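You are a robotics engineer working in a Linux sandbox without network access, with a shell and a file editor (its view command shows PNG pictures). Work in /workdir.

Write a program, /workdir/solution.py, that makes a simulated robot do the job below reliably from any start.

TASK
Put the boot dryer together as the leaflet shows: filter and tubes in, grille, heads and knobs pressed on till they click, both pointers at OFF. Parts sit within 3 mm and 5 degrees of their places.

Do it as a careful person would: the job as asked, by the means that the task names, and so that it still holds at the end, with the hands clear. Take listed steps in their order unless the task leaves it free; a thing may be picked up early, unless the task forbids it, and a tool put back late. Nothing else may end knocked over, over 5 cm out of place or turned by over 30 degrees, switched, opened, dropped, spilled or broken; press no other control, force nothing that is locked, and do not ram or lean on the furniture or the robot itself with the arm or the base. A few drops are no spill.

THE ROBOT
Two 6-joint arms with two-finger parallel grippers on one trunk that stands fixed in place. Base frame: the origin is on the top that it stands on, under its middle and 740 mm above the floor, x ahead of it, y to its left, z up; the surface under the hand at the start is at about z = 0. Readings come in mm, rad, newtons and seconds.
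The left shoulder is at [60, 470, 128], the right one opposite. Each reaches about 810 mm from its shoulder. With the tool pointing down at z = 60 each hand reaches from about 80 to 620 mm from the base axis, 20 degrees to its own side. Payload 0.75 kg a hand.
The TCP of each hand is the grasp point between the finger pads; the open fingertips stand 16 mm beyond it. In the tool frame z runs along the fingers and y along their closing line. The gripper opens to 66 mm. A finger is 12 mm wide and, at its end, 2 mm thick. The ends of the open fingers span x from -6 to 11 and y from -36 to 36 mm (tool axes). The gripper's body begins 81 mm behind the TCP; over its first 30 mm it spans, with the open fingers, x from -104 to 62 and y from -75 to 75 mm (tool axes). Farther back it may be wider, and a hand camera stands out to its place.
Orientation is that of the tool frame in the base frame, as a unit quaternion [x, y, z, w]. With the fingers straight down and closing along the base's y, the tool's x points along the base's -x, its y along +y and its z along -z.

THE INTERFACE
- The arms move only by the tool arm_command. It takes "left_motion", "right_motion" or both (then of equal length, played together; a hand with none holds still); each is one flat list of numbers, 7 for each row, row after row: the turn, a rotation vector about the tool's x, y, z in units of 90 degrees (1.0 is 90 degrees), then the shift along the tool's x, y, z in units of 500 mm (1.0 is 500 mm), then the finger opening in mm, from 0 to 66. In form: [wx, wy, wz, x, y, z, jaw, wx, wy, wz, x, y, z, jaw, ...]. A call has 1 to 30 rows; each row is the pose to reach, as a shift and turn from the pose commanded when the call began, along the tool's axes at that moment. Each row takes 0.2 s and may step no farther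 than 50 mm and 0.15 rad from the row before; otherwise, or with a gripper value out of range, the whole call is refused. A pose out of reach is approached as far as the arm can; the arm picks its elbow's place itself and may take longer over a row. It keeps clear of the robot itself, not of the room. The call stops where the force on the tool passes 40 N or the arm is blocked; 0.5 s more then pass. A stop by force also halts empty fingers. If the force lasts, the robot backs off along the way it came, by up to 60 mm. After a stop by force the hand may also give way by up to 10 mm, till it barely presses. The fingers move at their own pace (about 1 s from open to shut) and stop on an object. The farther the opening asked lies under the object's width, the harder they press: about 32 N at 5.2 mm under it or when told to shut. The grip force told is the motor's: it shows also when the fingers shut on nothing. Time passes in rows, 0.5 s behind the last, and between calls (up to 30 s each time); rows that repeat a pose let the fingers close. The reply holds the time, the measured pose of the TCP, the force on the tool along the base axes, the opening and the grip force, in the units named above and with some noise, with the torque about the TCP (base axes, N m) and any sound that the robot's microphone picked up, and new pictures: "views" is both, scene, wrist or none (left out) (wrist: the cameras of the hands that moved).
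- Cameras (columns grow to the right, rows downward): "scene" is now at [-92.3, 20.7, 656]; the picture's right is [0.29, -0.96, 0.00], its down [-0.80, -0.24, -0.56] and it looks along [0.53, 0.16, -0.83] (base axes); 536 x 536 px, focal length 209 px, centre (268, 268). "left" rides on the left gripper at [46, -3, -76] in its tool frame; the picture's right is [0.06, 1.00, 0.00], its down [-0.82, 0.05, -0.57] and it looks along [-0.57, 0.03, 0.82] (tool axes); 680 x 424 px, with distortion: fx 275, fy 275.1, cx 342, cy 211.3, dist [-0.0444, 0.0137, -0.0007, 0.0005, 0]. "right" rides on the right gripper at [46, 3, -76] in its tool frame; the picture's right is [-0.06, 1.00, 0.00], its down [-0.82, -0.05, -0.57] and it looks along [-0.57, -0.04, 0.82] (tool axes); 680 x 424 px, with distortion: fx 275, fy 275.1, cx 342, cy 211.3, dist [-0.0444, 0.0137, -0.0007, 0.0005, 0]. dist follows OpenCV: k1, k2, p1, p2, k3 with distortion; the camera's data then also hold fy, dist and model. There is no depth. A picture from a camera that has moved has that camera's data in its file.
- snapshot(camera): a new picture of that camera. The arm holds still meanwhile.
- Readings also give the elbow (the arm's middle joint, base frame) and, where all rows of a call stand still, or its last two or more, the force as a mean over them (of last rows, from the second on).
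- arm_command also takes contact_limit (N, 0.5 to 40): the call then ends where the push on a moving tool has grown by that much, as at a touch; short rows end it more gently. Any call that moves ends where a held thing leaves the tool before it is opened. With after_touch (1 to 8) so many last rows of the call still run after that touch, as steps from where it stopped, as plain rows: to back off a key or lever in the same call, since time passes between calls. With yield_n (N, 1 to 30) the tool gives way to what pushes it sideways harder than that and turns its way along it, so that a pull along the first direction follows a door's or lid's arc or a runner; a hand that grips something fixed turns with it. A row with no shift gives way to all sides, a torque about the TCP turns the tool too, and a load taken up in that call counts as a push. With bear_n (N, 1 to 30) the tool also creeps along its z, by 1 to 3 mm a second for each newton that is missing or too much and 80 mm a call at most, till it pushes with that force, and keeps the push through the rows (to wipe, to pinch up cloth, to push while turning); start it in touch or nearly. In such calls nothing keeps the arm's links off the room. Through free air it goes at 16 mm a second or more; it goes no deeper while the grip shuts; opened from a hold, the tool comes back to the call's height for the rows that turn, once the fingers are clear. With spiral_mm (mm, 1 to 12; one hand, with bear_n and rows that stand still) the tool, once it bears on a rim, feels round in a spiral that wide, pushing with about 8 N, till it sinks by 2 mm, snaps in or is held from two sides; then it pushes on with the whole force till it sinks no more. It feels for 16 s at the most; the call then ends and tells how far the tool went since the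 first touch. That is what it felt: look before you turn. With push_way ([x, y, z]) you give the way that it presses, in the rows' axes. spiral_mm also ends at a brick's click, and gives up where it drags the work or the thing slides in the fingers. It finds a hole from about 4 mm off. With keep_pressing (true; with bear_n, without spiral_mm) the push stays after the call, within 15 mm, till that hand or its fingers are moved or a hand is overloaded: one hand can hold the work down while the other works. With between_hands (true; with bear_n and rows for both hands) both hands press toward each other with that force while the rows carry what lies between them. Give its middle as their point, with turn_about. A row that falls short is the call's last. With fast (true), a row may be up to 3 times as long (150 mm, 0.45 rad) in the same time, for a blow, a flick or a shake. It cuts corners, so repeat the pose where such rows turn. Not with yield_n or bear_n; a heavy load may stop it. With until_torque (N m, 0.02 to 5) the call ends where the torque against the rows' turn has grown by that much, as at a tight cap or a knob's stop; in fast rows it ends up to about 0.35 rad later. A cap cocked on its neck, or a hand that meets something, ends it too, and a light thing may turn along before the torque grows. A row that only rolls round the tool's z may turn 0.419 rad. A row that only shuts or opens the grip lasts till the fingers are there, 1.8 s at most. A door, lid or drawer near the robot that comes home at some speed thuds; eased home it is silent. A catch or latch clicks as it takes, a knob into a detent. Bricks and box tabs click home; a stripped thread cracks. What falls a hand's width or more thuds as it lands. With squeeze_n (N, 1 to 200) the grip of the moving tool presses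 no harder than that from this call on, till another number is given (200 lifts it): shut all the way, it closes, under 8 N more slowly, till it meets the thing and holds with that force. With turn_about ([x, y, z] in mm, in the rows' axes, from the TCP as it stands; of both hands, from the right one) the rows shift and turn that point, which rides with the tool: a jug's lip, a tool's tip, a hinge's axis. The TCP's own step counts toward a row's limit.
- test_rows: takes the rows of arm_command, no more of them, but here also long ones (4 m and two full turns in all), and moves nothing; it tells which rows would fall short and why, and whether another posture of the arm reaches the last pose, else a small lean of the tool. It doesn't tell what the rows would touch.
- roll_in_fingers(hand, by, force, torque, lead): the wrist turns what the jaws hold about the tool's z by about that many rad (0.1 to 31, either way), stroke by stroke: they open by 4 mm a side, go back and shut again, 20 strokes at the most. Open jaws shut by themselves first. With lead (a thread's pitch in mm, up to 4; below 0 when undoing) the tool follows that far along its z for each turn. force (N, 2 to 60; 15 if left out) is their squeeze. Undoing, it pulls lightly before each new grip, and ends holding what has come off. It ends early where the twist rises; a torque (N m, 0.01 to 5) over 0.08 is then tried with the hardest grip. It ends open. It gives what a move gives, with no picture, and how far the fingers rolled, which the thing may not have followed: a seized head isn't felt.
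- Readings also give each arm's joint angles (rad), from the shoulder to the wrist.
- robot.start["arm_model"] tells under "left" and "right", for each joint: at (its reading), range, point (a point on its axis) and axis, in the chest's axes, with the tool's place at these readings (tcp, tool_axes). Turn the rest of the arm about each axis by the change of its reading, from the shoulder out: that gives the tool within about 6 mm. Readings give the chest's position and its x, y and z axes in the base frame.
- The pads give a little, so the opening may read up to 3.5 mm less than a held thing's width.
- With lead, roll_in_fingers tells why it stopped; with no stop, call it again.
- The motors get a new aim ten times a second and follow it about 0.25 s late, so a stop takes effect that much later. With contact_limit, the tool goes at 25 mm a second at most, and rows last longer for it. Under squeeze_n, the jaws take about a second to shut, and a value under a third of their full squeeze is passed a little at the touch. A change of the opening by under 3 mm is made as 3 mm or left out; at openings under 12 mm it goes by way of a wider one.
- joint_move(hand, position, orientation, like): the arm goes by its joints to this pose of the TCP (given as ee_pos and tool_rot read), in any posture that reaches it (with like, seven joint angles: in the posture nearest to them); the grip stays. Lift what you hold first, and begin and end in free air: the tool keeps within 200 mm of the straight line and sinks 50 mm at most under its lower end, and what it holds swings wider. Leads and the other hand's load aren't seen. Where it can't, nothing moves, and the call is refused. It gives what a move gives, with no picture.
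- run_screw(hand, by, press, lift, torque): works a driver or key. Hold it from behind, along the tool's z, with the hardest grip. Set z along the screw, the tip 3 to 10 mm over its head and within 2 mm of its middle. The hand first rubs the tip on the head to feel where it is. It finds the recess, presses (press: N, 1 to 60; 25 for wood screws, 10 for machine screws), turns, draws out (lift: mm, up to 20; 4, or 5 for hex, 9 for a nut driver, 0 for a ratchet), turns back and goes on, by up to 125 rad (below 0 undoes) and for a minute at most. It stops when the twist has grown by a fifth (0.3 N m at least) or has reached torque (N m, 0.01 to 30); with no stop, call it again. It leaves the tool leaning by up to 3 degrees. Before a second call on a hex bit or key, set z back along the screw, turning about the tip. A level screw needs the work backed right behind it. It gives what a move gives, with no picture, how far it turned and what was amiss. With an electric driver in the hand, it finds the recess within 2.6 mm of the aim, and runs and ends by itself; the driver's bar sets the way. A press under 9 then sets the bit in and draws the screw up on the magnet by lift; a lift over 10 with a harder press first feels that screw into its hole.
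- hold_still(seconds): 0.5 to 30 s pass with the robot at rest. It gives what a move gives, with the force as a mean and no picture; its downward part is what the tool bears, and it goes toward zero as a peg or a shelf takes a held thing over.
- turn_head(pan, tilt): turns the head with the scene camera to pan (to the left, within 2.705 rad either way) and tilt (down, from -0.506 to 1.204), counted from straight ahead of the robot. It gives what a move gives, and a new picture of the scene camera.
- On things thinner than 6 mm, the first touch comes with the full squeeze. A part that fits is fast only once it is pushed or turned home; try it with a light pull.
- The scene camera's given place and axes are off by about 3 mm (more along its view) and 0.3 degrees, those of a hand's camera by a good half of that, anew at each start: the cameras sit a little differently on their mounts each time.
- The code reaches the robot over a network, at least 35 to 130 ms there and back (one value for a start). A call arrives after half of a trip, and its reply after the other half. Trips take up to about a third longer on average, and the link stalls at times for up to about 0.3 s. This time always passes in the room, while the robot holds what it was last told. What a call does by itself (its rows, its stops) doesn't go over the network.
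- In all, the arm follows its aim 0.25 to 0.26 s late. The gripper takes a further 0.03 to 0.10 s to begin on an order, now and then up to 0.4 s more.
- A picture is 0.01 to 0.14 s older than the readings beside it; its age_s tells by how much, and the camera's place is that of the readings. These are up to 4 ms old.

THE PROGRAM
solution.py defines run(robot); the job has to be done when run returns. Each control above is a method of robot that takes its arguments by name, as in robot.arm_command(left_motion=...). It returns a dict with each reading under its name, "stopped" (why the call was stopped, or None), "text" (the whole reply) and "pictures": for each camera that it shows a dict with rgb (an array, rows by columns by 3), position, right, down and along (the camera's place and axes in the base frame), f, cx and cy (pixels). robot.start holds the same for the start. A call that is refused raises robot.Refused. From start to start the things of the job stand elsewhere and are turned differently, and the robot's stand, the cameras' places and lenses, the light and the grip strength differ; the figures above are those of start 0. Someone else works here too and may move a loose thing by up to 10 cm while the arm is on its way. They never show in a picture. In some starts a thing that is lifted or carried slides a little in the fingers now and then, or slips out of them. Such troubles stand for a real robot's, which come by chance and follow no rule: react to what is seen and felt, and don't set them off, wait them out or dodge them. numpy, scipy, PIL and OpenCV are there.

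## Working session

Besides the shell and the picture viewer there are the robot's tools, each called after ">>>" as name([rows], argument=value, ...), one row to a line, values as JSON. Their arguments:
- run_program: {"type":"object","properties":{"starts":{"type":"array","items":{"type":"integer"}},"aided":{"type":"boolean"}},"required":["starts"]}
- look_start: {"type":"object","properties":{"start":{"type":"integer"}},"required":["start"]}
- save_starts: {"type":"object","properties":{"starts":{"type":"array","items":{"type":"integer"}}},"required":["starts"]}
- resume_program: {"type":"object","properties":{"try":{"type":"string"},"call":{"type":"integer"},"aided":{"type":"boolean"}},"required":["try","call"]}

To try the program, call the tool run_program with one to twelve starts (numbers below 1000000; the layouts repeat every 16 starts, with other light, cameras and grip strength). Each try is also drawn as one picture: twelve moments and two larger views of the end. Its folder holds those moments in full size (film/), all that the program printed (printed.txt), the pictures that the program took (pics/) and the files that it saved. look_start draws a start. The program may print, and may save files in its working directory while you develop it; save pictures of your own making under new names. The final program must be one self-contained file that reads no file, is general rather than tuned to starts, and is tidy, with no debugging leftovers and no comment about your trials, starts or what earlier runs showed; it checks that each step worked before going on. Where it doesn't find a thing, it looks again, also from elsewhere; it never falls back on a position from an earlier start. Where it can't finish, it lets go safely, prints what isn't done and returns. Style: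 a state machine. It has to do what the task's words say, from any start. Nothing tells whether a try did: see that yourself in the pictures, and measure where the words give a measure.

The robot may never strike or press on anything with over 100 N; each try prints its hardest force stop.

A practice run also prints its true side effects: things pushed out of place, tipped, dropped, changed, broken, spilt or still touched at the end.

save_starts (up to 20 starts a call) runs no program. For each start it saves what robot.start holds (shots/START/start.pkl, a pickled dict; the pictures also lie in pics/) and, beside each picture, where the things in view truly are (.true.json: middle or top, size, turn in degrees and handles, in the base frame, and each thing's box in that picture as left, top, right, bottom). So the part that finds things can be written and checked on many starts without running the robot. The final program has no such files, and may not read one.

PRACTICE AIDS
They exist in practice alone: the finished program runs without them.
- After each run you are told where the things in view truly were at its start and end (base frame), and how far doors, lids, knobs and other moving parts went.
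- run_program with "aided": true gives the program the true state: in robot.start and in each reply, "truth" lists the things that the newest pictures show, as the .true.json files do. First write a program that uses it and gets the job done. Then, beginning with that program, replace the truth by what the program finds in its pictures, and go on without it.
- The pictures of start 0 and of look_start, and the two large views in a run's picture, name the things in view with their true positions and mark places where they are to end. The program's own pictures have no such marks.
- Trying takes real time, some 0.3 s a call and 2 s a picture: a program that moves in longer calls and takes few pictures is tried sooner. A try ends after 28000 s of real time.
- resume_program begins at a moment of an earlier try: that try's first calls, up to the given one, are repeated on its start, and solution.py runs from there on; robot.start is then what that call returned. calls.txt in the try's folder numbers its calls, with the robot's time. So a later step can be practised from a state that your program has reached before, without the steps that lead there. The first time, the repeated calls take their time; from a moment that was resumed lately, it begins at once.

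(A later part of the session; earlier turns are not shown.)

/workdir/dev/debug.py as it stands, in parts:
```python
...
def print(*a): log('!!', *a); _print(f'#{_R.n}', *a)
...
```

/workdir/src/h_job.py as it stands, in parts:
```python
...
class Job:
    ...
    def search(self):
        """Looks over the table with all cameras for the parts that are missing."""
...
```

>>> run_program(starts=[27,28,29,30], aided=true)

```text
start 27: the program ran to its end; ended at 1340 s after 659 calls; force stops 2, the hardest at 82 N; side effects: none; picture: runs/015_start27/film.png
truly, at the start (base frame, mm): dryer base middle [435.0, 41.0, 44.0], turned -100.0 degrees; air filter middle [257.0, 196.0, 11.0], turned -16.0 degrees; boot tube middle [486.0, 402.0, 83.0], turned -114.0 degrees; boot tube middle [397.0, 272.0, 83.0], turned -14.0 degrees; glove tube middle [332.0, 343.0, 55.0], turned -9.0 degrees; glove tube middle [268.0, 310.0, 55.0], turned -44.0 degrees; filter grille middle [264.0, 108.0, 14.0], turned -76.0 degrees; heat knob middle [272.0, -133.0, 11.0], turned -27.0 degrees; timer knob middle [171.0, -140.0, 11.0], turned 95.0 degrees; boot head middle [164.0, 160.0, 25.0], turned -172.0 degrees; boot head middle [88.0, 272.0, 25.0], turned -77.0 degrees; glove head middle [127.0, -63.0, 23.0], turned -115.0 degrees; glove head middle [197.0, -31.0, 23.0], turned -84.0 degrees; leaflet middle [669.0, 61.0, 133.0], turned -89.0 degrees
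truly, at the end (base frame, mm): dryer base middle [447.0, 45.0, 44.0], turned -97.0 degrees; boot tube middle [486.0, 402.0, 83.0], turned -114.0 degrees; boot tube middle [397.0, 272.0, 83.0], turned -14.0 degrees; glove tube middle [332.0, 343.0, 55.0], turned -9.0 degrees; glove tube middle [268.0, 310.0, 55.0], turned -44.0 degrees; filter grille middle [411.0, 49.0, 80.0], turned -149.0 degrees; heat knob middle [409.0, 118.0, 77.0], turned -96.0 degrees; timer knob middle [474.0, -206.0, 11.0], turned 105.0 degrees; boot head middle [164.0, 160.0, 25.0], turned -172.0 degrees; boot head middle [88.0, 272.0, 25.0], turned -77.0 degrees; glove head middle [307.0, 21.0, 23.0], turned -76.0 degrees; glove head middle [209.0, -135.0, 23.0], turned -86.0 degrees
#60 DROP air filter 2/13 angle 0 from [281. 179.  97.] [([256.0, 188.0, 21.0], 90)]
#60 lift: dropped
#169 DROP filter grille 5/11 angle 0 from [371.  65. 123.] [([277.0, 90.0, 29.0], 90)]
#169 lift: dropped
#257 DROP heat knob 11/27 angle 0 from [389.  51. 144.] [([357.0, -19.0, 77.0], 0)]
#257 lift: dropped
#344 DROP timer knob 36/40 angle -65 from [368.   6. 171.] [([96.0, 3.0, 16.0], 90)]
#344 lift: dropped
#429 align: the right arm was stopped: stopped in row 15 (right hand): the force on the tool passed its limit at 45 N (the readings are from after the stop); the commanded pose is now the measured one
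#443 align: the right arm was stopped: stopped in row 17 (right hand): the force on the tool passed its limit at 82 N (the readings are from after the stop); the commanded pose is now the measured one
#451 carry: the dryer base isn't where it was
#544 align: the part slipped out of the fingers
#582 approach: the timer knob isn't where it was
#619 choose: no timer knob is to be seen
#658 approach: the timer knob isn't where it was
#659 Not done: timer knob, glove tube, glove tube, boot tube, boot tube, glove head, glove head, boot head, boot head
calls 659 cpu 197

start 28: the program ran to its end; ended at 1187 s after 682 calls; force stops 0; side effects: none; picture: runs/015_start28/film.png
truly, at the start (base frame, mm): dryer base middle [403.0, 96.0, 44.0], turned -95.0 degrees; air filter middle [240.0, 314.0, 11.0], turned -125.0 degrees; boot tube middle [353.0, 488.0, 83.0], turned 89.0 degrees; boot tube middle [363.0, 372.0, 83.0], turned 179.0 degrees; glove tube middle [249.0, 434.0, 55.0], turned 59.0 degrees; glove tube middle [395.0, 303.0, 55.0], turned -60.0 degrees; filter grille middle [221.0, 23.0, 14.0], turned -174.0 degrees; heat knob middle [254.0, -57.0, 11.0], turned -79.0 degrees; timer knob middle [201.0, -166.0, 11.0], turned -8.0 degrees; boot head middle [159.0, 192.0, 25.0], turned -106.0 degrees; boot head middle [165.0, 367.0, 25.0], turned 157.0 degrees; glove head middle [291.0, -165.0, 23.0], turned -143.0 degrees; glove head middle [118.0, -1.0, 23.0], turned 138.0 degrees; leaflet middle [626.0, 99.0, 133.0], turned -91.0 degrees
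truly, at the end (base frame, mm): dryer base middle [392.0, 159.0, 44.0], turned -101.0 degrees; air filter middle [358.0, 166.0, 78.0], turned -29.0 degrees; boot tube middle [353.0, 488.0, 83.0], turned 89.0 degrees; boot tube middle [363.0, 372.0, 83.0], turned 179.0 degrees; glove tube middle [249.0, 434.0, 55.0], turned 59.0 degrees; glove tube middle [398.0, 336.0, 55.0], turned -67.0 degrees; filter grille middle [373.0, 178.0, 92.0], turned 136.0 degrees; heat knob middle [362.0, 265.0, 77.0], turned -142.0 degrees; timer knob middle [201.0, -166.0, 11.0], turned -8.0 degrees; boot head middle [159.0, 192.0, 25.0], turned -106.0 degrees; boot head middle [165.0, 367.0, 25.0], turned 157.0 degrees; glove head middle [291.0, -165.0, 23.0], turned -143.0 degrees; glove head middle [118.0, -1.0, 23.0], turned 138.0 degrees
#32 DROP air filter 14/27 angle 0 from [341. 188. 123.] [([233.0, 253.0, 11.0], 0)]
#32 lift: dropped
#134 press: the air filter doesn't go in
#191 press: the air filter doesn't go in
#255 press: the air filter doesn't go in
#310 press: the air filter doesn't go in
#334 verify: the air filter doesn't sit in its place
#360 DROP filter grille 14/16 angle 0 from [391. 140. 108.] [([383.0, 135.0, 92.0], 29)]
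#360 lift: dropped
#450 DROP heat knob 10/28 angle 0 from [383. 141. 251.] [([377.0, 69.0, 77.0], 0)]
#450 lift: dropped
#625 approach: the heat knob isn't where it was
#633 approach: the heat knob isn't where it was
#641 approach: the heat knob isn't where it was
#649 approach: the heat knob isn't where it was
#657 approach: the heat knob isn't where it was
#665 approach: the heat knob isn't where it was
#673 approach: the heat knob isn't where it was
#681 approach: the heat knob isn't where it was
#682 Not done: heat knob, timer knob, glove tube, glove tube, boot tube, boot tube, glove head, glove head, boot head, boot head
calls 682 cpu 122

start 29: the program ran to its end; ended at 1592 s after 950 calls; force stops 0; side effects: none; picture: runs/015_start29/film.png
truly, at the start (base frame, mm): dryer base middle [431.0, 14.0, 44.0], turned -89.0 degrees; air filter middle [199.0, 273.0, 11.0], turned -50.0 degrees; boot tube middle [429.0, 462.0, 83.0], turned -173.0 degrees; boot tube middle [422.0, 335.0, 83.0], turned -27.0 degrees; glove tube middle [291.0, 298.0, 55.0], turned -25.0 degrees; glove tube middle [455.0, 231.0, 55.0], turned -130.0 degrees; filter grille middle [181.0, 90.0, 14.0], turned -15.0 degrees; heat knob middle [216.0, -137.0, 11.0], turned 64.0 degrees; timer knob middle [285.0, -102.0, 11.0], turned -114.0 degrees; boot head middle [283.0, 102.0, 25.0], turned 77.0 degrees; boot head middle [221.0, 374.0, 25.0], turned -83.0 degrees; glove head middle [227.0, -246.0, 23.0], turned -126.0 degrees; glove head middle [285.0, -19.0, 23.0], turned -126.0 degrees; leaflet middle [664.0, -4.0, 133.0], turned -90.0 degrees
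truly, at the end (base frame, mm): dryer base middle [431.0, 14.0, 44.0], turned -89.0 degrees; boot tube middle [429.0, 462.0, 83.0], turned -173.0 degrees; boot tube middle [422.0, 335.0, 83.0], turned -27.0 degrees; glove tube middle [292.0, 299.0, 55.0], turned -25.0 degrees; glove tube middle [455.0, 231.0, 55.0], turned -130.0 degrees; filter grille middle [395.0, 14.0, 80.0], turned -32.0 degrees; heat knob middle [307.0, -25.0, 16.0], turned -27.0 degrees; timer knob middle [364.0, -304.0, 11.0], turned -1.0 degrees; boot head middle [189.0, 144.0, 25.0], turned 28.0 degrees; boot head middle [221.0, 374.0, 25.0], turned -83.0 degrees; glove head middle [227.0, -246.0, 23.0], turned -126.0 degrees; glove head middle [161.0, -35.0, 23.0], turned -165.0 degrees
#32 DROP air filter 5/20 angle -50 from [231. 264. 109.] [([278.0, 273.0, 21.0], 90)]
#32 lift: dropped
#154 DROP filter grille 16/17 angle 0 from [400.  18. 117.] [([395.0, 13.0, 81.0], 0)]
#154 lift: dropped
#192 DROP heat knob 27/45 angle 0 from [347.   6. 165.] [([307.0, -25.0, 16.0], 89)]
#192 lift: dropped
#224 approach: the heat knob isn't where it was
#950 Not done: heat knob, timer knob, glove tube, glove tube, boot tube, boot tube, glove head, glove head, boot head, boot head
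calls 950 cpu 129

start 30: the program ran to its end; ended at 1528 s after 717 calls; force stops 1, the hardest at 68 N; side effects: none; picture: runs/015_start30/film.png
truly, at the start (base frame, mm): dryer base middle [400.0, 113.0, 44.0], turned -91.0 degrees; air filter middle [146.0, 269.0, 11.0], turned -97.0 degrees; boot tube middle [339.0, 413.0, 83.0], turned 56.0 degrees; boot tube middle [449.0, 338.0, 83.0], turned 1.0 degrees; glove tube middle [271.0, 383.0, 55.0], turned 73.0 degrees; glove tube middle [227.0, 198.0, 55.0], turned 58.0 degrees; filter grille middle [256.0, 80.0, 14.0], turned 88.0 degrees; heat knob middle [98.0, -40.0, 11.0], turned 77.0 degrees; timer knob middle [165.0, -117.0, 11.0], turned -167.0 degrees; boot head middle [78.0, 184.0, 25.0], turned -8.0 degrees; boot head middle [35.0, 273.0, 25.0], turned -93.0 degrees; glove head middle [214.0, -53.0, 23.0], turned 14.0 degrees; glove head middle [124.0, 84.0, 23.0], turned -157.0 degrees
truly, at the end (base frame, mm): dryer base middle [377.0, 141.0, 44.0], turned -90.0 degrees; boot tube middle [113.0, -18.0, 83.0], turned -8.0 degrees; boot tube middle [186.0, 268.0, 83.0], turned -48.0 degrees; glove tube middle [382.0, 189.0, 82.0], turned 6.0 degrees; glove tube middle [193.0, 473.0, 16.0], turned 175.0 degrees; filter grille middle [341.0, 141.0, 80.0], turned -95.0 degrees; heat knob middle [331.0, 209.0, 77.0], turned -91.0 degrees; timer knob middle [331.0, 73.0, 77.0], turned -90.0 degrees; boot head middle [78.0, 184.0, 25.0], turned -8.0 degrees; boot head middle [35.0, 273.0, 25.0], turned -93.0 degrees; glove head middle [312.0, -185.0, 23.0], turned -81.0 degrees; glove head middle [124.0, 84.0, 23.0], turned -157.0 degrees
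#31 DROP air filter 14/27 angle 0 from [252. 170. 149.] [([159.0, 230.0, 11.0], 0)]
#31 lift: dropped
#124 DROP filter grille 11/18 angle -50 from [375. 101. 270.] [([194.0, -25.0, 30.0], 92)]
#124 lift: dropped
#239 DROP heat knob 38/45 angle 0 from [362. 190. 192.] [([355.0, 182.0, 78.0], 0)]
#239 lift: dropped
#302 DROP timer knob 18/20 angle -50 from [354.  78. 154.] [([372.0, 73.0, 77.0], 0)]
#302 lift: dropped
#396 DROP glove tube 8/14 angle 0 from [373. 254. 135.] [([270.0, 389.0, 55.0], 0), ([263.0, 312.0, 16.0], 90)]
#396 lift: dropped
#466 verify: the glove tube doesn't sit in its place
#568 DROP glove tube 25/50 angle 0 from [284. 207. 236.] [([382.0, 189.0, 82.0], 90), ([193.0, 473.0, 16.0], 90)]
#568 lift: dropped
#604 approach: the glove tube isn't where it was
#623 search: the left arm was stopped: stopped in row 19 (left hand): the force on the tool passed its limit at 68 N (the readings are from after the stop); the commanded pose is now the measured one
#659 approach: the glove tube isn't where it was
#716 choose: the glove tube can't be gripped
#717 choose: the glove tube can't be gripped
#717 Not done: glove tube, glove tube, boot tube, boot tube, glove head, glove head, boot head, boot head
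calls 717 cpu 204
```

```bash
cd /workdir && cat > dev/tr.sh <<'E'
#!/bin/bash
# tr.sh RUN FROM TO [pattern] : trace lines between calls
awk -v a=$2 -v b=$3 '{ if (match($0, /#[0-9]+/)) n = substr($0, RSTART + 1, RLENGTH - 1) + 0; if (n >= a && n <= b) print }' /workdir/runs/$1*/trace.txt | grep -v "settled\|CALIBRATE\|fit-scene\|SURVEY\|CHOOSE" | grep -E "${4:-.}" | sed 's/ t=[0-9.]* cpu=[0-9]*//; s/  */ /g' | cut -c1-${W:-190}
E
chmod +x dev/tr.sh; for s in 27 28 29 30; do echo "=== $s"; dev/tr.sh 015_start$s 25 1000 '!!| r=|APPROACH' | grep -v "^ .*@.*lean 0 yaw 0.0 r=1.[4-9]" | head -42 | cut -c1-150; done
```

```text
=== 27
 glove tube@[271.2 317.1 55. ] lean 0 yaw 0.0 r=1.16 truth [268.0, 310.0, 55.0] yaw -44.0 tilt 0
 filter grille@[265.2 115. 13.5] lean 0 yaw 0.0 r=1.10 truth [264.0, 108.0, 14.0] yaw -76.0 tilt 0
#47 APPROACH left air filter@[261.8 205.1 11. ] lean 0 yaw 0.0 tilt 10 aside=False
!! DROP air filter 2/13 angle 0 from [281. 179. 97.] [([256.0, 188.0, 21.0], 90)]
!! lift: dropped
 air filter@[259. 194.4 21. ] lean 90 yaw 90.4 r=1.13 truth [256.0, 188.0, 21.0] yaw -5.0 tilt 90
#92 APPROACH left air filter@[259. 194.4 21. ] lean 90 yaw 90.4 tilt 70 aside=False
#155 APPROACH left filter grille@[265.2 115. 13.5] lean 0 yaw 0.0 tilt 10 aside=False
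!! DROP filter grille 5/11 angle 0 from [371. 65. 123.] [([277.0, 90.0, 29.0], 90)]
!! lift: dropped
 filter grille@[281.8 98.2 29. ] lean 90 yaw 76.4 r=1.15 truth [277.0, 90.0, 29.0] yaw -17.0 tilt 90
#201 APPROACH left filter grille@[281.8 98.2 29. ] lean 90 yaw 76.4 tilt 75 aside=False
#240 APPROACH left heat knob@[ 276.6 -127.2 10.2] lean 0 yaw 0.0 tilt 30 aside=False
#243 APPROACH left heat knob@[ 277.7 -126.2 9.8] lean 0 yaw -27.0 tilt 30 aside=False
!! DROP heat knob 11/27 angle 0 from [389. 51. 144.] [([357.0, -19.0, 77.0], 0)]
!! lift: dropped
#289 APPROACH left heat knob@[360.7 -12.8 76.2] lean 0 yaw 0.0 tilt 10 aside=False
#291 APPROACH left heat knob@[361.2 -12.8 76.2] lean 0 yaw -60.4 tilt 10 aside=False
#328 APPROACH right timer knob@[ 176.4 -133.9 10.2] lean 0 yaw 0.0 tilt 10 aside=False
#330 APPROACH right timer knob@[ 174.9 -132.9 10.2] lean 0 yaw 95.2 tilt 20 aside=False
!! DROP timer knob 36/40 angle -65 from [368. 6. 171.] [([96.0, 3.0, 16.0], 90)]
!! lift: dropped
 timer knob@[93. 6.7 16. ] lean 90 yaw 119.6 r=1.24 truth [89.0, 0.0, 16.0] yaw 29.0 tilt 90
#376 APPROACH right timer knob@[93. 6.7 16. ] lean 90 yaw 119.6 tilt 65 aside=False
!! align: the right arm was stopped: stopped in row 15 (right hand): the force on the tool passed its limit at 45 N (the readings are from after the s
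!! align: the right arm was stopped: stopped in row 17 (right hand): the force on the tool passed its limit at 82 N (the readings are from after the s
!! carry: the dryer base isn't where it was
!! align: the part slipped out of the fingers
 timer knob@[ 647.3 -424.7 144. ] lean 64 yaw 162.0 r=0.96 truth [474.0, -206.0, 11.0] yaw 105.0 tilt 0
#579 APPROACH right timer knob@[ 647.3 -424.7 144. ] lean 64 yaw 162.0 tilt 20 aside=False
!! approach: the timer knob isn't where it was
!! choose: no timer knob is to be seen
 timer knob@[ 480.2 -196.9 10.2] lean 0 yaw 0.0 r=1.37 truth [474.0, -206.0, 11.0] yaw 105.0 tilt 0
 glove head@[ 201.3 -162.7 7.3] lean 5 yaw 58.2 r=0.99 truth [209.0, -135.0, 23.0] yaw -86.0 tilt 0
#656 APPROACH right timer knob@[ 480.2 -196.9 10.2] lean 0 yaw 0.0 tilt 20 aside=False
!! approach: the timer knob isn't where it was
!! Not done: timer knob, glove tube, glove tube, boot tube, boot tube, glove head, glove head, boot head, boot head
=== 28
!! DROP air filter 14/27 angle 0 from [341. 188. 123.] [([233.0, 253.0, 11.0], 0)]
!! lift: dropped
 air filter@[236.6 255. 11. ] lean 0 yaw 0.0 r=1.39 truth [233.0, 253.0, 11.0] yaw -31.0 tilt 0
#64 APPROACH left air filter@[236.6 255. 11. ] lean 0 yaw 0.0 tilt 10 aside=False
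!! press: the air filter doesn't go in
!! press: the air filter doesn't go in
!! press: the air filter doesn't go in
!! press: the air filter doesn't go in
!! verify: the air filter doesn't sit in its place
#340 APPROACH left air filter@[370.3 103. 78.4] lean 2 yaw 10.0 tilt 10 aside=False
#345 APPROACH left filter grille@[222.1 22.9 13.5] lean 0 yaw 0.0 tilt 20 aside=False
!! DROP filter grille 14/16 angle 0 from [391. 140. 108.] [([383.0, 135.0, 92.0], 29)]
!! lift: dropped
 filter grille@[401.6 149.4 79.5] lean 0 yaw 0.0 r=0.98 truth [399.0, 152.0, 80.0] yaw -142.0 tilt 0
#390 APPROACH left filter grille@[401.6 149.4 79.5] lean 0 yaw 0.0 tilt 10 aside=False
#433 APPROACH left heat knob@[254.6 -55.5 10.2] lean 0 yaw 0.0 tilt 20 aside=False
#436 APPROACH left heat knob@[254.6 -57.6 9.9] lean 0 yaw -79.8 tilt 20 aside=False
!! DROP heat knob 10/28 angle 0 from [383. 141. 251.] [([377.0, 69.0, 77.0], 0)]
!! lift: dropped
 heat knob@[377.2 67.4 76.2] lean 0 yaw 0.0 r=1.36 truth [377.0, 69.0, 77.0] yaw -59.0 tilt 0
#481 APPROACH left heat knob@[377.2 67.4 76.2] lean 0 yaw 0.0 tilt 20 aside=False
#483 APPROACH left heat knob@[378.1 67.5 76.2] lean 0 yaw -58.4 tilt 10 aside=False
#517 APPROACH left heat knob@[367.8 184.4 76.3] lean 0 yaw -101.3 tilt 20 aside=False
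#538 APPROACH left heat knob@[367.5 200. 76.3] lean 0 yaw -122.4 tilt 10 aside=False
#563 APPROACH left heat knob@[365.7 223.8 76.3] lean 0 yaw 13.1 tilt 10 aside=False
#565 APPROACH left heat knob@[365.8 220.4 76.5] lean 0 yaw -102.0 tilt 10 aside=False
 glove tube@[-332.5 -221.7 153.5] lean 66 yaw 45.0 r=1.09 truth [249.0, 434.0, 55.0] yaw 59.0 tilt 0
#623 APPROACH left heat knob@[363. 231.2 76.2] lean 0 yaw 144.6 tilt 10 aside=False
!! approach: the heat knob isn't where it was
#631 APPROACH left heat knob@[363. 231.3 76.3] lean 0 yaw 144.5 tilt 10 aside=False
!! approach: the heat knob isn't where it was
#639 APPROACH left heat knob@[363. 231.3 76.3] lean 0 yaw 144.5 tilt 10 aside=False
!! approach: the heat knob isn't where it was
#647 APPROACH left heat knob@[363. 231.3 76.3] lean 0 yaw 144.5 tilt 10 aside=False
!! approach: the heat knob isn't where it was
#655 APPROACH left heat knob@[363. 231.3 76.3] lean 0 yaw 144.5 tilt 10 aside=False
!! approach: the heat knob isn't where it was
#663 APPROACH left heat knob@[363. 231.3 76.3] lean 0 yaw 144.5 tilt 10 aside=False
!! approach: the heat knob isn't where it was
#671 APPROACH left heat knob@[363. 231.3 76.3] lean 0 yaw 144.5 tilt 10 aside=False
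!! approach: the heat knob isn't where it was
#679 APPROACH left heat knob@[363. 231.3 76.3] lean 0 yaw 144.5 tilt 10 aside=False
=== 29
!! DROP air filter 5/20 angle -50 from [231. 264. 109.] [([278.0, 273.0, 21.0], 90)]
!! lift: dropped
 air filter@[281.4 278.4 21. ] lean 90 yaw 45.6 r=1.16 truth [278.0, 273.0, 21.0] yaw -42.0 tilt 90
#64 APPROACH left air filter@[281.4 278.4 21. ] lean 90 yaw 45.6 tilt 123 aside=True
#89 APPROACH left air filter@[190. 240. 21.] lean 90 yaw 90.0 tilt 75 aside=False
#140 APPROACH right filter grille@[183.4 94. 13.5] lean 0 yaw 0.0 tilt 20 aside=False
!! DROP filter grille 16/17 angle 0 from [400. 18. 117.] [([395.0, 13.0, 81.0], 0)]
!! lift: dropped
#174 APPROACH left heat knob@[ 221.8 -131.1 10.2] lean 0 yaw 0.0 tilt 20 aside=False
#177 APPROACH left heat knob@[ 220.6 -133.4 10. ] lean 0 yaw 63.7 tilt 20 aside=False
!! DROP heat knob 27/45 angle 0 from [347. 6. 165.] [([307.0, -25.0, 16.0], 89)]
!! lift: dropped
 heat knob@[309.5 -21.5 17.2] lean 64 yaw -10.0 r=0.96 truth [307.0, -25.0, 16.0] yaw -27.0 tilt 89
#222 APPROACH right heat knob@[309.5 -21.5 17.2] lean 64 yaw -10.0 tilt 75 aside=True
!! approach: the heat knob isn't where it was
 heat knob@[308.5 -23.5 19.5] lean 56 yaw -51.3 r=1.05 truth [307.0, -25.0, 16.0] yaw -27.0 tilt 89
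#255 APPROACH left glove head@[289.8 -14.4 23. ] lean 0 yaw 0.0 tilt 10 aside=True
#277 APPROACH right timer knob@[284.4 -96. 10.2] lean 0 yaw 0.0 tilt 10 aside=True
#279 APPROACH right timer knob@[290.2 -96.8 10.4] lean 0 yaw -113.4 tilt 10 aside=True
#305 APPROACH left boot head@[284.2 106.6 25. ] lean 0 yaw 0.0 tilt 10 aside=True
#329 APPROACH left glove head@[160. 0. 23.] lean 0 yaw -60.0 tilt 10 aside=True
#353 APPROACH left glove head@[160. -30. 23.] lean 0 yaw -72.0 tilt 10 aside=True
#378 APPROACH left glove head@[160. -30. 23.] lean 0 yaw -72.0 tilt 10 aside=True
#403 APPROACH left glove head@[160. -30. 23.] lean 0 yaw -72.0 tilt 10 aside=True
#429 APPROACH left glove head@[160. -30. 23.] lean 0 yaw -72.0 tilt 10 aside=True
#456 APPROACH left glove head@[160. -30. 23.] lean 0 yaw -72.0 tilt 10 aside=True
#483 APPROACH left glove head@[160. -30. 23.] lean 0 yaw -72.0 tilt 10 aside=True
#507 APPROACH left glove head@[160. -30. 23.] lean 0 yaw -72.0 tilt 10 aside=True
#533 APPROACH left glove head@[160. -30. 23.] lean 0 yaw -60.0 tilt 10 aside=True
#556 APPROACH left glove head@[160. -30. 23.] lean 0 yaw -60.0 tilt 10 aside=True
#581 APPROACH left glove head@[160. -30. 23.] lean 0 yaw -60.0 tilt 10 aside=True
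#606 APPROACH left glove head@[160. -30. 23.] lean 0 yaw -60.0 tilt 10 aside=True
#630 APPROACH left glove head@[160. -30. 23.] lean 0 yaw -60.0 tilt 10 aside=True
#656 APPROACH left glove head@[160. -30. 23.] lean 0 yaw -60.0 tilt 10 aside=True
#682 APPROACH left glove head@[160. -30. 23.] lean 0 yaw -60.0 tilt 10 aside=True
#707 APPROACH left glove head@[160. -30. 23.] lean 0 yaw -60.0 tilt 10 aside=True
#731 APPROACH left glove head@[160. -30. 23.] lean 0 yaw -60.0 tilt 10 aside=True
#757 APPROACH left glove head@[160. -30. 23.] lean 0 yaw -60.0 tilt 10 aside=True
#780 APPROACH left glove head@[160. -30. 23.] lean 0 yaw -60.0 tilt 10 aside=True
#804 APPROACH left glove head@[160. -30. 23.] lean 0 yaw -60.0 tilt 10 aside=True
#829 APPROACH left glove head@[160. -30. 23.] lean 0 yaw -60.0 tilt 10 aside=True
#852 APPROACH left glove head@[160. -30. 23.] lean 0 yaw -60.0 tilt 10 aside=True
=== 30
!! DROP air filter 14/27 angle 0 from [252. 170. 149.] [([159.0, 230.0, 11.0], 0)]
!! lift: dropped
 air filter@[163.6 233.2 11. ] lean 0 yaw 0.0 r=1.36 truth [159.0, 230.0, 11.0] yaw -161.0 tilt 0
#64 APPROACH left air filter@[163.6 233.2 11. ] lean 0 yaw 0.0 tilt 20 aside=False
#110 APPROACH left filter grille@[261.3 83.4 13.5] lean 0 yaw 0.0 tilt 10 aside=False
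!! DROP filter grille 11/18 angle -50 from [375. 101. 270.] [([194.0, -25.0, 30.0], 92)]
!! lift: dropped
 filter grille@[194. -22.8 29. ] lean 90 yaw 23.6 r=1.25 truth [192.0, -26.0, 29.0] yaw -67.0 tilt 90
#154 APPROACH right glove head@[217.8 -48.8 23. ] lean 0 yaw 0.0 tilt 10 aside=True
#179 APPROACH left filter grille@[194. -22.8 29. ] lean 90 yaw 23.6 tilt 75 aside=False
#220 APPROACH left heat knob@[103. -39.9 10.2] lean 0 yaw 0.0 tilt 20 aside=False
#223 APPROACH left heat knob@[102.8 -37.9 10.1] lean 0 yaw 77.3 tilt 10 aside=False
!! DROP heat knob 38/45 angle 0 from [362. 190. 192.] [([355.0, 182.0, 78.0], 0)]
!! lift: dropped
#260 APPROACH left heat knob@[359.1 184.6 76.2] lean 0 yaw -98.3 tilt 20 aside=False
#284 APPROACH left timer knob@[ 167.2 -113.4 10.2] lean 0 yaw 0.0 tilt 20 aside=False
#287 APPROACH left timer knob@[ 168.9 -114.9 10.4] lean 0 yaw -166.6 tilt 20 aside=False
!! DROP timer knob 18/20 angle -50 from [354. 78. 154.] [([372.0, 73.0, 77.0], 0)]
!! lift: dropped
 timer knob@[377.2 76.2 76.2] lean 0 yaw 0.0 r=1.07 truth [372.0, 73.0, 77.0] yaw -65.0 tilt 0
#337 APPROACH left timer knob@[377.2 76.2 76.2] lean 0 yaw 0.0 tilt 20 aside=False
#339 APPROACH left timer knob@[376.8 75.5 76.2] lean 0 yaw -65.1 tilt 20 aside=False
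#384 APPROACH left glove tube@[232.1 203.6 55. ] lean 0 yaw 0.0 tilt 10 aside=False
!! DROP glove tube 8/14 angle 0 from [373. 254. 135.] [([270.0, 389.0, 55.0], 0), ([263.0, 312.0, 16.0], 90)]
!! lift: dropped
 glove tube@[270.6 311.9 15.5] lean 90 yaw 81.6 r=1.14 truth [263.0, 312.0, 16.0] yaw -9.0 tilt 90
#429 APPROACH left glove tube@[271.2 385.6 55. ] lean 0 yaw 0.0 tilt 20 aside=False
!! verify: the glove tube doesn't sit in its place
 glove tube@[389.6 190.2 81.5] lean 90 yaw 92.8 r=0.98 truth [382.0, 189.0, 82.0] yaw 6.0 tilt 90
#498 APPROACH left boot tube@[351.8 421.6 82.5] lean 0 yaw 0.0 tilt 10 aside=True
 boot tube@[118.2 -15.7 82.5] lean 0 yaw 0.0 r=1.22 truth [113.0, -18.0, 83.0] yaw -8.0 tilt 0
#553 APPROACH left glove tube@[270.6 311.9 15.5] lean 90 yaw 81.6 tilt 50 aside=False
!! DROP glove tube 25/50 angle 0 from [284. 207. 236.] [([382.0, 189.0, 82.0], 90), ([193.0, 473.0, 16.0], 90)]
!! lift: dropped
 glove tube@[166.8 431.2 81.5] lean 79 yaw -98.2 r=1.20 truth [193.0, 473.0, 16.0] yaw 175.0 tilt 90
#602 APPROACH left glove tube@[166.8 431.2 81.5] lean 79 yaw -98.2 tilt 20 aside=False
!! approach: the glove tube isn't where it was
!! search: the left arm was stopped: stopped in row 19 (left hand): the force on the tool passed its limit at 68 N (the readings are from after the st
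 glove tube@[162. 423.7 91.8] lean 78 yaw -98.0 r=1.20 truth [193.0, 473.0, 16.0] yaw 175.0 tilt 90
#657 APPROACH left glove tube@[162. 423.7 91.8] lean 78 yaw -98.0 tilt 30 aside=False
!! approach: the glove tube isn't where it was
 glove tube@[198.4 476.2 15.5] lean 90 yaw 84.0 r=1.17 truth [193.0, 473.0, 16.0] yaw 175.0 tilt 90
```

```bash
cd /workdir && dev/tr.sh 015_start28 64 135 | cut -c1-165 | head -75
```

```text
 #64 search ['air filter'] 1.15 
 air filter@[236.6 255. 11. ] lean 0 yaw 0.0 r=1.39 truth [233.0, 253.0, 11.0] yaw -31.0 tilt 0
#64 APPROACH left air filter@[236.6 255. 11. ] lean 0 yaw 0.0 tilt 10 aside=False
 #66 fit air filter: m=0.85 n=174 s=0.44 d=[ 0.4 -2.7 -0.3] [-0.3 -0.2 0. ]
#66 TAKE
 #68 fit air filter: m=0.92 n=173 s=0.44 d=[ 0.2 -0.1 -0.3] [-0.1 -0. 0. ]
#73 LIFT
 #75 fit air filter: m=0.92 n=104 s=0.42 d=[ 2.9 -0.2 0.4] [-0.3 -0.6 0. ]
 #75 fit air filter: m=0.92 n=104 s=0.44 d=[ 2.9 -0.2 0.4] [-0.4 -0.7 0. ]
 pads in part [-3. 0.4 16.6] gap 39.8 air filter@[236.1 252.2 55.2] lean 1 yaw -0.0 truth [232.0, 253.0, 55.0] yaw -31.0 tilt 0
#75 CARRY
 #77 fit air filter: m=0.92 n=104 s=0.46 d=[-0.1 0.1 0.1] [0. 0.1 0. ]
 #77 fit air filter: m=0.92 n=104 s=0.46 d=[-0.1 0.1 0.1] [0. 0.2 0. ]
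 pads in part [-2.9 0.3 16.5] gap 39.8 air filter@[368.2 100.9 111.8] lean 1 yaw 0.9 truth [365.0, 102.0, 112.0] yaw -30.0 tilt 1
 #77 fit dryer base: m=0.95 n=244 s=0.58 d=[0.4 0.5 0.6] [0. 0.1 0. ]
#77 ALIGN
 #80 fit air filter: m=0.90 n=104 s=0.45 d=[ 0. -0. -0.] [-0.1 0. -0. ]
 #80 fit air filter: m=0.90 n=104 s=0.45 d=[-0. -0. -0.] [-0.1 0. -0. ]
 pads in part [-3. 0.3 16.5] gap 39.8 air filter@[368.8 98.8 99.2] lean 0 yaw 1.0 truth [366.0, 100.0, 100.0] yaw -30.0 tilt 1
 #80 fit dryer base: m=0.92 n=222 s=0.57 d=[-0.4 -0.3 -0.3] [-0.1 0.1 0. ]
#84 PRESS
 #85 push 0 h=10.5 off [-0.5 -0.2] F [1.6 0.4 2.6] gap 39.8
 #86 push 0 h=8.8 off [ 0.5 -0.6] F [1. 0.3 7.1] gap 39.6
 #87 push 0 h=8.8 off [ 0.5 -0.7] F [-0.4 0.1 10.8] gap 39.6
 #89 fit air filter: m=0.92 n=104 s=0.44 d=[ 0.1 -0.1 -0.1] [-0.1 -0. -0. ]
 #89 fit air filter: m=0.92 n=104 s=0.44 d=[ 0.1 -0.1 -0.1] [-0.1 -0.1 0. ]
 pads in part [-3. 0.4 16.6] gap 39.6 air filter@[369.1 98.2 85.8] lean 1 yaw 1.0 truth [366.0, 99.0, 87.0] yaw -30.0 tilt 1
 #89 fit dryer base: m=0.87 n=208 s=0.56 d=[ 0.1 0.2 -0. ] [-0. 0. 0.]
#89 ALIGN
 #92 fit air filter: m=0.92 n=104 s=0.44 d=[-0.1 0.1 0.1] [0. 0.1 0. ]
 #92 fit air filter: m=0.92 n=104 s=0.44 d=[-0.1 0.1 0.1] [0. 0.1 0. ]
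 pads in part [-3. 0.3 16.5] gap 39.8 air filter@[369.5 99.1 103.7] lean 0 yaw 1.1 truth [366.0, 100.0, 105.0] yaw -30.0 tilt 1
 #92 fit dryer base: m=0.91 n=222 s=0.57 d=[-0.2 -0.2 -0. ] [0. 0. 0.]
#97 PRESS
 #98 push 0 h=13.1 off [ 0.5 -0.8] F [-0.1 0.1 1.3] gap 39.8
 #99 push 0 h=11.0 off [ 0.4 -0.6] F [-0.3 0.3 2.5] gap 39.8
 #100 push 0 h=9.2 off [ 0.5 -0.8] F [ 0.7 -0.3 2.7] gap 39.8
 #101 push 0 h=8.9 off [ 0.8 -1.3] F [-0.9 0.8 8.1] gap 39.6
 #103 fit air filter: m=0.92 n=104 s=0.42 d=[-0. -0. -0.] [-0. 0. -0.]
 #103 fit air filter: m=0.92 n=104 s=0.42 d=[-0. -0. -0.] [ 0. 0. -0.]
 pads in part [-2.9 0.3 16.5] gap 39.8 air filter@[369.1 98.5 85.9] lean 0 yaw 1.0 truth [366.0, 99.0, 87.0] yaw -30.0 tilt 1
 #103 fit dryer base: m=0.86 n=207 s=0.54 d=[-0. -0. 0.1] [-0. 0. -0.]
#103 ALIGN
 #106 fit air filter: m=0.94 n=104 s=0.46 d=[ 0. 0. -0.] [-0. -0. 0.]
 #106 fit air filter: m=0.94 n=104 s=0.46 d=[ 0. 0. -0.] [-0. -0. 0.]
 pads in part [-3. 0.3 16.5] gap 39.8 air filter@[370.7 99.9 100.7] lean 0 yaw 1.3 truth [368.0, 101.0, 102.0] yaw -30.0 tilt 1
 #106 fit dryer base: m=0.93 n=216 s=0.59 d=[-0. 0.3 0. ] [0.1 0. 0. ]
#109 PRESS
 #110 push 0 h=11.3 off [-0.2 -0.1] F [-1.2 0.1 0.5] gap 39.8
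 #111 push 0 h=8.8 off [ 0.3 -0.8] F [-0.1 -0.1 3.8] gap 39.6
 #112 push 0 h=8.7 off [ 0.5 -1.2] F [ 0.5 -0.6 11.4] gap 39.6
 #113 t=228.1 arm_command {'bear_n': 9, 'spiral_mm': 5, 'push_way': [0.1538404425249953, -0.023303690187881625, 0.9878208624377907]} | the left tool went since the f
 #115 push 0 h=8.6 off [2.3 0.4] F [-0.1 -5. 7.2] gap 39.8
 #117 fit air filter: m=0.95 n=106 s=0.46 d=[ 0.1 -0.1 0. ] [-0.8 -0.8 0. ]
 #117 fit air filter: m=0.95 n=106 s=0.47 d=[ 0.1 -0.1 0. ] [-0.9 -0.8 0. ]
 pads in part [-2.8 0.2 16.6] gap 39.8 air filter@[371.5 99.7 85.8] lean 2 yaw 4.7 truth [368.0, 101.0, 87.0] yaw -27.0 tilt 1
 #117 fit dryer base: m=0.88 n=181 s=0.56 d=[-0. 0.1 -0.1] [-0. 0. 0.]
#117 ALIGN
 #120 fit air filter: m=0.91 n=106 s=0.45 d=[-0. 0.1 0.1] [0.1 0.1 0. ]
 #120 fit air filter: m=0.92 n=107 s=0.45 d=[0. 0.1 0.1] [0.1 0. 0. ]
 pads in part [-2.8 0.1 16.5] gap 39.8 air filter@[367.9 97. 104. ] lean 0 yaw 0.6 truth [365.0, 98.0, 105.0] yaw -31.0 tilt 0
 #120 fit dryer base: m=0.92 n=239 s=0.58 d=[-0.1 -0.1 0.2] [ 0. -0. 0.]
#125 PRESS
 #126 push 0 h=12.3 off [ 0.1 -1. ] F [ 1.5 -0.5 1. ] gap 39.8
 #127 push 0 h=11.9 off [ 0.5 -1.4] F [ 0.9 -1. 2.9] gap 39.8
 #128 push 4 h=10.0 off [-0.1 -0.6] F [-1. 1.5 -0.5] gap 39.8
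 #129 push 2 h=9.8 off [-0.2 -0.5] F [-0.4 0.5 0.4] gap 39.8
 #130 push 5 h=8.8 off [ 0.2 -0.2] F [ 2.2 -1. 4.7] gap 39.8
 #131 push 4 h=8.6 off [ 0.3 -0.3] F [ 1.5 -0.9 4.8] gap 39.8
 #132 push 8 h=8.5 off [ 0.5 -0.2] F [ 1.2 -0.8 11.2] gap 39.6
 #134 fit air filter: m=0.92 n=106 s=0.41 d=[ 0.1 -0.3 -0.2] [-0.3 -0.1 -0. ]
 #134 fit air filter: m=0.91 n=106 s=0.41 d=[ 0.1 -0.3 -0.2] [-0.4 -0. -0. ]
 pads in part [-2.9 0.3 16.7] gap 39.8 air filter@[370.2 99.9 85.3] lean 1 yaw 3.7 truth [367.0, 101.0, 87.0] yaw -28.0 tilt 1
 #134 fit dryer base: m=0.86 n=178 s=0.55 d=[ 0.1 -0.2 -0.2] [-0. 0. 0.]
!! press: the air filter doesn't go in
```

```bash
cd /workdir && cat > dev/pushes.py <<'E'
import sys,re,glob,os
want = sys.argv[1]
for d in sorted(sum([glob.glob(f'/workdir/runs/{a}*') for a in sys.argv[2:]], [])):
    kind = None; line = ''
    for l in open(d + '/trace.txt'):
        m = re.search(r'APPROACH (\w+) (.*?)@.* tilt (\S+) aside=(\w+)', l)
        if m:
            side, kind, tilt, aside = m.groups()
            if want in kind: line += f' [{side[0]}{tilt}]'
        if not kind or want not in kind: continue
        m = re.search(r'#(\d+) push (\d+) h=(\S+) off \[(.*?)\] F \[(.*?)\]', l)
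        if m: line += f' {float(m.group(3)):.0f}/{float(m.group(5).split()[2]):.0f}'
        m = re.search(r'pads in part \[(.*?)\]', l)
        if m: pads = m.group(1).split()[2]
        if ' PRESS' in l: line += f' P({pads})'
        if ' TAMP' in l: line += ' T'
        if 'snap' in l: line += '*'
        m = re.search(r'RESULT.*rel \[(.*?)\].*truth \[(.*?)\]', l)
        if m: line += f' =({m.group(1).split()[2]},{m.group(2).split()[2]})'
    print(os.path.basename(d)[4:], line[:330])
E
python3 dev/pushes.py 'air filter' 014 015; dev/tr.sh 015_start28 310 345 | grep -v "fit air" | cut -c1-165 | head -40
```

```text
start18  [l10] P(17.9) 7/1 5/5 =(5.4,83.0) T 6/4 6/4 5/4 3/10 3/10 2/11 2/15 1/17 =(-0.8,77.0)
start20  [l10] P(18.) 11/1 9/3 6/3 5/4 =(6.2,84.0) T 7/3 6/4 6/3 5/5 4/4 2/6 1/7 0/11 0/14 0/19 =(0.,77.0)
start21  [l20] P(18.1) 10/2 9/4 8/5 7/2 6/8 =(6.,84.0) T 4/2 2/5 2/10 2/8 1/12 0/11 0/18 =(-0.1,77.0)
start24  [l10] P(17.5) 10/1 8/4 7/9 7/10 =(0.2,77.0)
start25  [l10] P(17.) 13/2 12/2 12/2 8/4 8/2 7/9 =(6.1,84.0) T 8/2 6/4 5/4 3/8 2/11 2/13 2/14 2/12 2/17 =(-0.5,77.0)
start26  [l10] P(19.6) 10/1 9/3 9/3 8/7 8/9 P(19.6) 11/6 8/3 6/4 4/8 4/8 4/10 =(4.4,83.0) T 4/1 2/10 2/11 2/11 2/14 2/17 =(-0.5,77.0)
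start27  [l10] [l70] P(15.6) 12/4 12/6 12/9 P(15.6) 12/2 9/4 8/3 7/3 6/6 =(4.5,82.0) T 5/0 4/5 3/6 3/5 2/7 1/8 1/8 0/8 -1/14 -1/13 -1/15 -1/21 =(-0.6,77.0)
start28  [l10] [l10] P(16.5) 10/3 9/7 9/11 P(16.5) 13/1 11/2 9/3 9/8 P(16.5) 11/0 9/4 9/11 9/7 P(16.5) 12/1 12/3 10/-0 10/0 9/5 9/5 8/11 P(16.5) 11/2 9/10 9/8 P(16.5) 9/2 9/10 P(16.5) 14/2 11/1 10/2 9/6 9/8 9/9 P(16.4) 10/2 9/12 9/13 P(16.6) 13/2 11/2 10/4 9/4 9/6 9/10 P(16.6) 12/2 10/3 10/4 9/5 9/9 P(16.6) 12/2 10/1 8/5 8/9 9/6 9/6 9/1
start29  [l10] [l123] 3/2 0/7 -0/17 [l75] P(18.9) 12/1 10/3 8/3 8/4 7/5 =(5.8,83.0) T 8/1 6/3 5/4 4/6 4/7 1/11 1/10 1/11 1/14 0/17 =(0.3,77.0)
start30  [l10] [l20] P(17.5) 11/2 9/2 9/4 8/3 7/4 =(6.1,84.0) T 6/4 2/1 -0/10 -0/12 -0/10 -1/14 -1/16 -1/21 =(-0.6,77.0)
 pads in part [-2.9 0.2 15.2] gap 39.6 air filter@[397.1 129.7 88.2] lean 1 yaw 8.6 truth [394.0, 130.0, 89.0] yaw -28.0 tilt 0
 #310 fit dryer base: m=0.91 n=169 s=0.51 d=[-0.2 0.2 0.1] [0. 0. 0.]
!! press: the air filter doesn't go in
#310 RECOVER
#314 CARRY
 pads in part [-2.9 0.2 17.7] gap 39.6 air filter@[392.3 131.4 113.1] lean 1 yaw 9.6 truth [389.0, 132.0, 114.0] yaw -27.0 tilt 1
 #316 fit dryer base: m=0.91 n=200 s=0.55 d=[0.1 0.2 0.1] [0.1 0.1 0. ]
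#316 ALIGN
 pads in part [-2.9 0.3 17.8] gap 39.6 air filter@[368.3 98.3 100.4] lean 0 yaw 0.7 truth [365.0, 99.0, 102.0] yaw -36.0 tilt 1
 #319 fit dryer base: m=0.94 n=232 s=0.59 d=[-0.1 -0.1 -0.2] [-0.1 -0. -0. ]
#323 PRESS
 #324 push 0 h=11.8 off [-0. 0.1] F [ 0.3 -0.8 2.3] gap 39.6
 #325 push 0 h=9.1 off [ 1.5 -0.2] F [ 3.2 -2.3 3. ] gap 39.6
 #326 push 0 h=8.0 off [1.6 0.1] F [ 1.9 -2.2 4.2] gap 39.6
 #327 push 0 h=7.5 off [1.6 0.1] F [ 1.4 -0.5 9.7] gap 39.6
 pads in part [-3.3 0.7 20.1] gap 39.6 air filter@[370.6 102.4 82.2] lean 1 yaw 6.2 truth [368.0, 103.0, 83.0] yaw -30.0 tilt 2
 #329 fit dryer base: m=0.67 n=172 s=0.32 d=[-1.7 -0.2 -0.6] [-0.1 0.1 0.3]
#333 VERIFY
 #334 fit dryer base: m=0.43 n=304 s=0.17 d=[-2.9 0.5 -0.9] [ 0.1 0.6 -0. ]
!! verify: the air filter doesn't sit in its place
#334 RECOVER
#340 APPROACH left air filter@[370.3 103. 78.4] lean 2 yaw 10.0 tilt 10 aside=False
#342 VERIFY
 #343 fit dryer base: m=0.92 n=380 s=0.57 d=[ 1.7 -0.4 -0.2] [-0. 0.1 -0.2]
 RESULT air filter@[370.7 103.8 77.8] lean 5 yaw 10.1 rel [0.9 0.8 0.9] survey turn 106.1 truth [368.0, 106.0, 80.0] yaw -23.0 tilt 8
#345 APPROACH left filter grille@[222.1 22.9 13.5] lean 0 yaw 0.0 tilt 20 aside=False
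```

```bash
cd /workdir && dev/tr.sh 015_start27 376 452 | cut -c1-175 | head -70
```

```text
 #376 search ['timer knob'] 1.15 
 timer knob@[93. 6.7 16. ] lean 90 yaw 119.6 r=1.24 truth [89.0, 0.0, 16.0] yaw 29.0 tilt 90
#376 APPROACH right timer knob@[93. 6.7 16. ] lean 90 yaw 119.6 tilt 65 aside=False
 #378 fit timer knob: m=0.71 n=152 s=0.31 d=[-0.8 0. 1. ] [-0.3 -0. -0. ]
#378 TAKE
 #380 fit timer knob: m=0.64 n=151 s=0.31 d=[-0.7 -0.1 0.1] [-0.1 -0.1 0. ]
 #383 t=795.1 arm_command {} | right hand out of reach, approached as far as the arm can: row 1 (row 1: the arm would meet the robot's body; short by 4.0 mm and 0.0 rad)
 #384 t=795.9 arm_command {} | right hand out of reach, approached as far as the arm can: row 1 (row 1: the arm would meet the robot's body; short by 4.0 mm and 0.0 rad)
 #385 t=796.6 arm_command {} | right hand out of reach, approached as far as the arm can: row 1 (row 1: the arm would meet the robot's body; short by 4.0 mm and 0.0 rad)
#386 LIFT
 #388 fit timer knob: m=0.78 n=73 s=0.38 d=[ 0.3 1.3 -1. ] [-0.1 -1.7 0.1]
 #388 fit timer knob: m=0.77 n=73 s=0.39 d=[ 0.4 1.4 -0.9] [-0.1 -2.2 0.1]
 pads in part [ 3.6 0.5 19.3] gap 30.8 timer knob@[93.2 6.9 56.8] lean 88 yaw -160.1 truth [90.0, 1.0, 56.0] yaw 36.0 tilt 88
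#388 CARRY
 #391 fit timer knob: m=0.68 n=69 s=0.31 d=[ 1. -0.2 0.3] [0.2 0.4 0. ]
 #391 fit timer knob: m=0.71 n=72 s=0.33 d=[-1.9 1.1 -0.6] [ 1.3 -0.4 -0. ]
 pads in part [ 2.6 -0.2 19. ] gap 30.4 timer knob@[381.6 -16.1 131.2] lean 1 yaw -113.1 truth [382.0, -21.0, 131.0] yaw -161.0 tilt 3
 #391 fit dryer base: m=0.87 n=350 s=0.56 d=[ 0.5 -0. -0.6] [ 0. -0.3 -0. ]
#391 ALIGN
 #394 fit timer knob: m=0.65 n=95 s=0.36 d=[-0.5 -0.3 0.5] [1.7 1.8 0. ]
 #394 fit timer knob: m=0.74 n=97 s=0.38 d=[-2.1 2.1 -0.2] [ 2.6 0.7 -0. ]
 pads in part [ 2.4 -1.1 18.6] gap 30.4 timer knob@[381.3 -9.2 103.3] lean 2 yaw -95.6 truth [383.0, -17.0, 103.0] yaw 177.0 tilt 2
 #394 fit dryer base: m=0.87 n=243 s=0.53 d=[ 0.4 -0.1 -0.3] [ 0.1 -0.2 -0. ]
#398 PRESS
 #399 push 0 h=14.1 off [-0.5 0.7] F [-0.5 3.2 3.3] gap 30.4
 #400 push 0 h=14.0 off [-0.6 0.7] F [-0.3 5.5 7.9] gap 30.4
 #402 fit timer knob: m=0.86 n=100 s=0.43 d=[-0.4 4. -1.3] [ 2.9 -0.5 -0.1]
 #402 fit timer knob: m=0.89 n=101 s=0.49 d=[-0.2 4.5 -1.3] [ 3.5 -0.9 -0.1]
 pads in part [ 4.7 2.3 20.2] gap 30.4 timer knob@[386.8 -16.5 95.1] lean 4 yaw 141.3 truth [385.0, -24.0, 95.0] yaw 137.0 tilt 4
 #402 fit dryer base: m=0.88 n=68 s=0.52 d=[ 0.9 0.2 -0.3] [-0.1 -0.1 -0.1]
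#402 ALIGN
 #405 fit timer knob: m=0.83 n=100 s=0.47 d=[0.2 0.2 0. ] [ 0.2 -0. -0. ]
 #405 fit timer knob: m=0.82 n=101 s=0.47 d=[0.2 0.2 0. ] [ 0.3 -0. -0. ]
 pads in part [ 4.3 2.5 20.1] gap 30.4 timer knob@[375.4 -13.2 98.5] lean 3 yaw -138.4 truth [374.0, -19.0, 99.0] yaw -139.0 tilt 3
 #405 fit dryer base: m=0.85 n=171 s=0.50 d=[ 1. -0.9 -1.6] [-0.1 -0.3 -0.1]
 #406 t=827.5 arm_command {} | right hand out of reach, approached as far as the arm can: row 1 (row 1: the arm can't take that pose from this posture; short by 11.0 mm and 0.
 #407 t=828.3 arm_command {} | right hand out of reach, approached as far as the arm can: row 1 (row 1: the arm can't take that pose from this posture; short by 13.0 mm and 0.
#411 PRESS
 #412 push 0 h=19.8 off [14.2 -7.4] F [-0.4 -1.9 0.2] gap 30.4
 #413 push 4 h=17.3 off [12.6 -5.6] F [-0.7 -2.1 0.8] gap 30.4
 #414 push 1 h=16.2 off [14.8 -8.2] F [ 0.2 -1. 0.7] gap 30.4
 #415 push 0 h=13.8 off [14.1 -8.6] F [-3.1 -2.5 3.2] gap 30.4
 #416 push 0 h=13.9 off [14. -8.5] F [-2.7 -3.6 6.2] gap 30.4
 #417 push 4 h=13.9 off [13.9 -8.3] F [-2.2 -3.7 6.9] gap 30.4
 #418 push 7 h=13.2 off [15.3 -6.5] F [-0.1 -1.9 7.6] gap 30.4
 #420 fit timer knob: m=0.79 n=103 s=0.39 d=[ 1.5 -0.4 0.7] [ 0.3 -3.3 0.2]
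 #420 fit timer knob: m=0.80 n=100 s=0.39 d=[ 1.9 -0.2 0.7] [ 0.1 -3.5 0.2]
 pads in part [-2.2 4.4 19.2] gap 30.4 timer knob@[391.6 3. 159.3] lean 10 yaw 138.3 truth [390.0, -3.0, 158.0] yaw -141.0 tilt 7
 #420 fit dryer base: m=0.94 n=245 s=0.59 d=[-0. 0.7 0.3] [ 0.2 -0.1 -0.1]
#420 ALIGN
 #421 t=845.0 arm_command {} | right hand out of reach, approached as far as the arm can: row 2 (row 2: joint 4, 6 at its end (1 is at the shoulder); short by 6.0 mm and 0.14 
 #422 t=846.5 arm_command {} | right hand out of reach, approached as far as the arm can: row 5 (row 5: joint 4 at its end (1 is at the shoulder); short by 6.0 mm and 0.052 ra
 #423 t=847.3 arm_command {} | right hand out of reach, approached as far as the arm can: row 1 (row 1: joint 4 at its end (1 is at the shoulder); short by 11.0 mm and 0.07 ra
 #424 fit timer knob: m=0.78 n=100 s=0.42 d=[-0.5 0.1 -0.1] [ 0.2 0.1 -0. ]
 #424 fit timer knob: m=0.79 n=99 s=0.43 d=[-0.5 0.1 -0.1] [ 0.2 0. -0. ]
 pads in part [-1.8 4.3 19.3] gap 30.4 timer knob@[341.6 -16.8 174.5] lean 34 yaw 143.3 truth [339.0, -22.0, 175.0] yaw -128.0 tilt 32
 #424 fit dryer base: none
 #425 t=848.5 arm_command {} | right hand out of reach, approached as far as the arm can: row 1 (row 1: joint 4 at its end (1 is at the shoulder); short by 4.0 mm and 0.052 ra
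 #426 t=849.2 arm_command {} | right hand out of reach, approached as far as the arm can: row 1 (row 1: joint 4 at its end (1 is at the shoulder); short by 6.0 mm and 0.052 ra
 #427 t=850.0 arm_command {} | right hand out of reach, approached as far as the arm can: row 1 (row 1: joint 4 at its end (1 is at the shoulder); short by 4.0 mm and 0.052 ra
 #428 t=850.8 arm_command {} | right hand out of reach, approached as far as the arm can: row 1 (row 1: joint 4 at its end (1 is at the shoulder); short by 11.0 mm and 0.087 r
 #429 t=854.2 arm_command {} | stops so far: 1, the hardest at 45 N / stopped in row 15 (right hand): the force on the tool passed its limit at 45 N (the readings are from aft
!! align: the right arm was stopped: stopped in row 15 (right hand): the force on the tool passed its limit at 45 N (the readings are from after the stop); the commanded pose 
#429 RECOVER
 #430 t=855.2 arm_command {} | stops so far: 1, the hardest at 45 N
 #431 t=856.5 arm_command {} | stops so far: 1, the hardest at 45 N
 #432 t=863.1 arm_command {} | stops so far: 1, the hardest at 45 N
 #433 t=864.9 arm_command {} | stops so far: 1, the hardest at 45 N
 lost glove head@[201. -24.2 23. ] lean 0 yaw 0.0
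#434 CARRY
```

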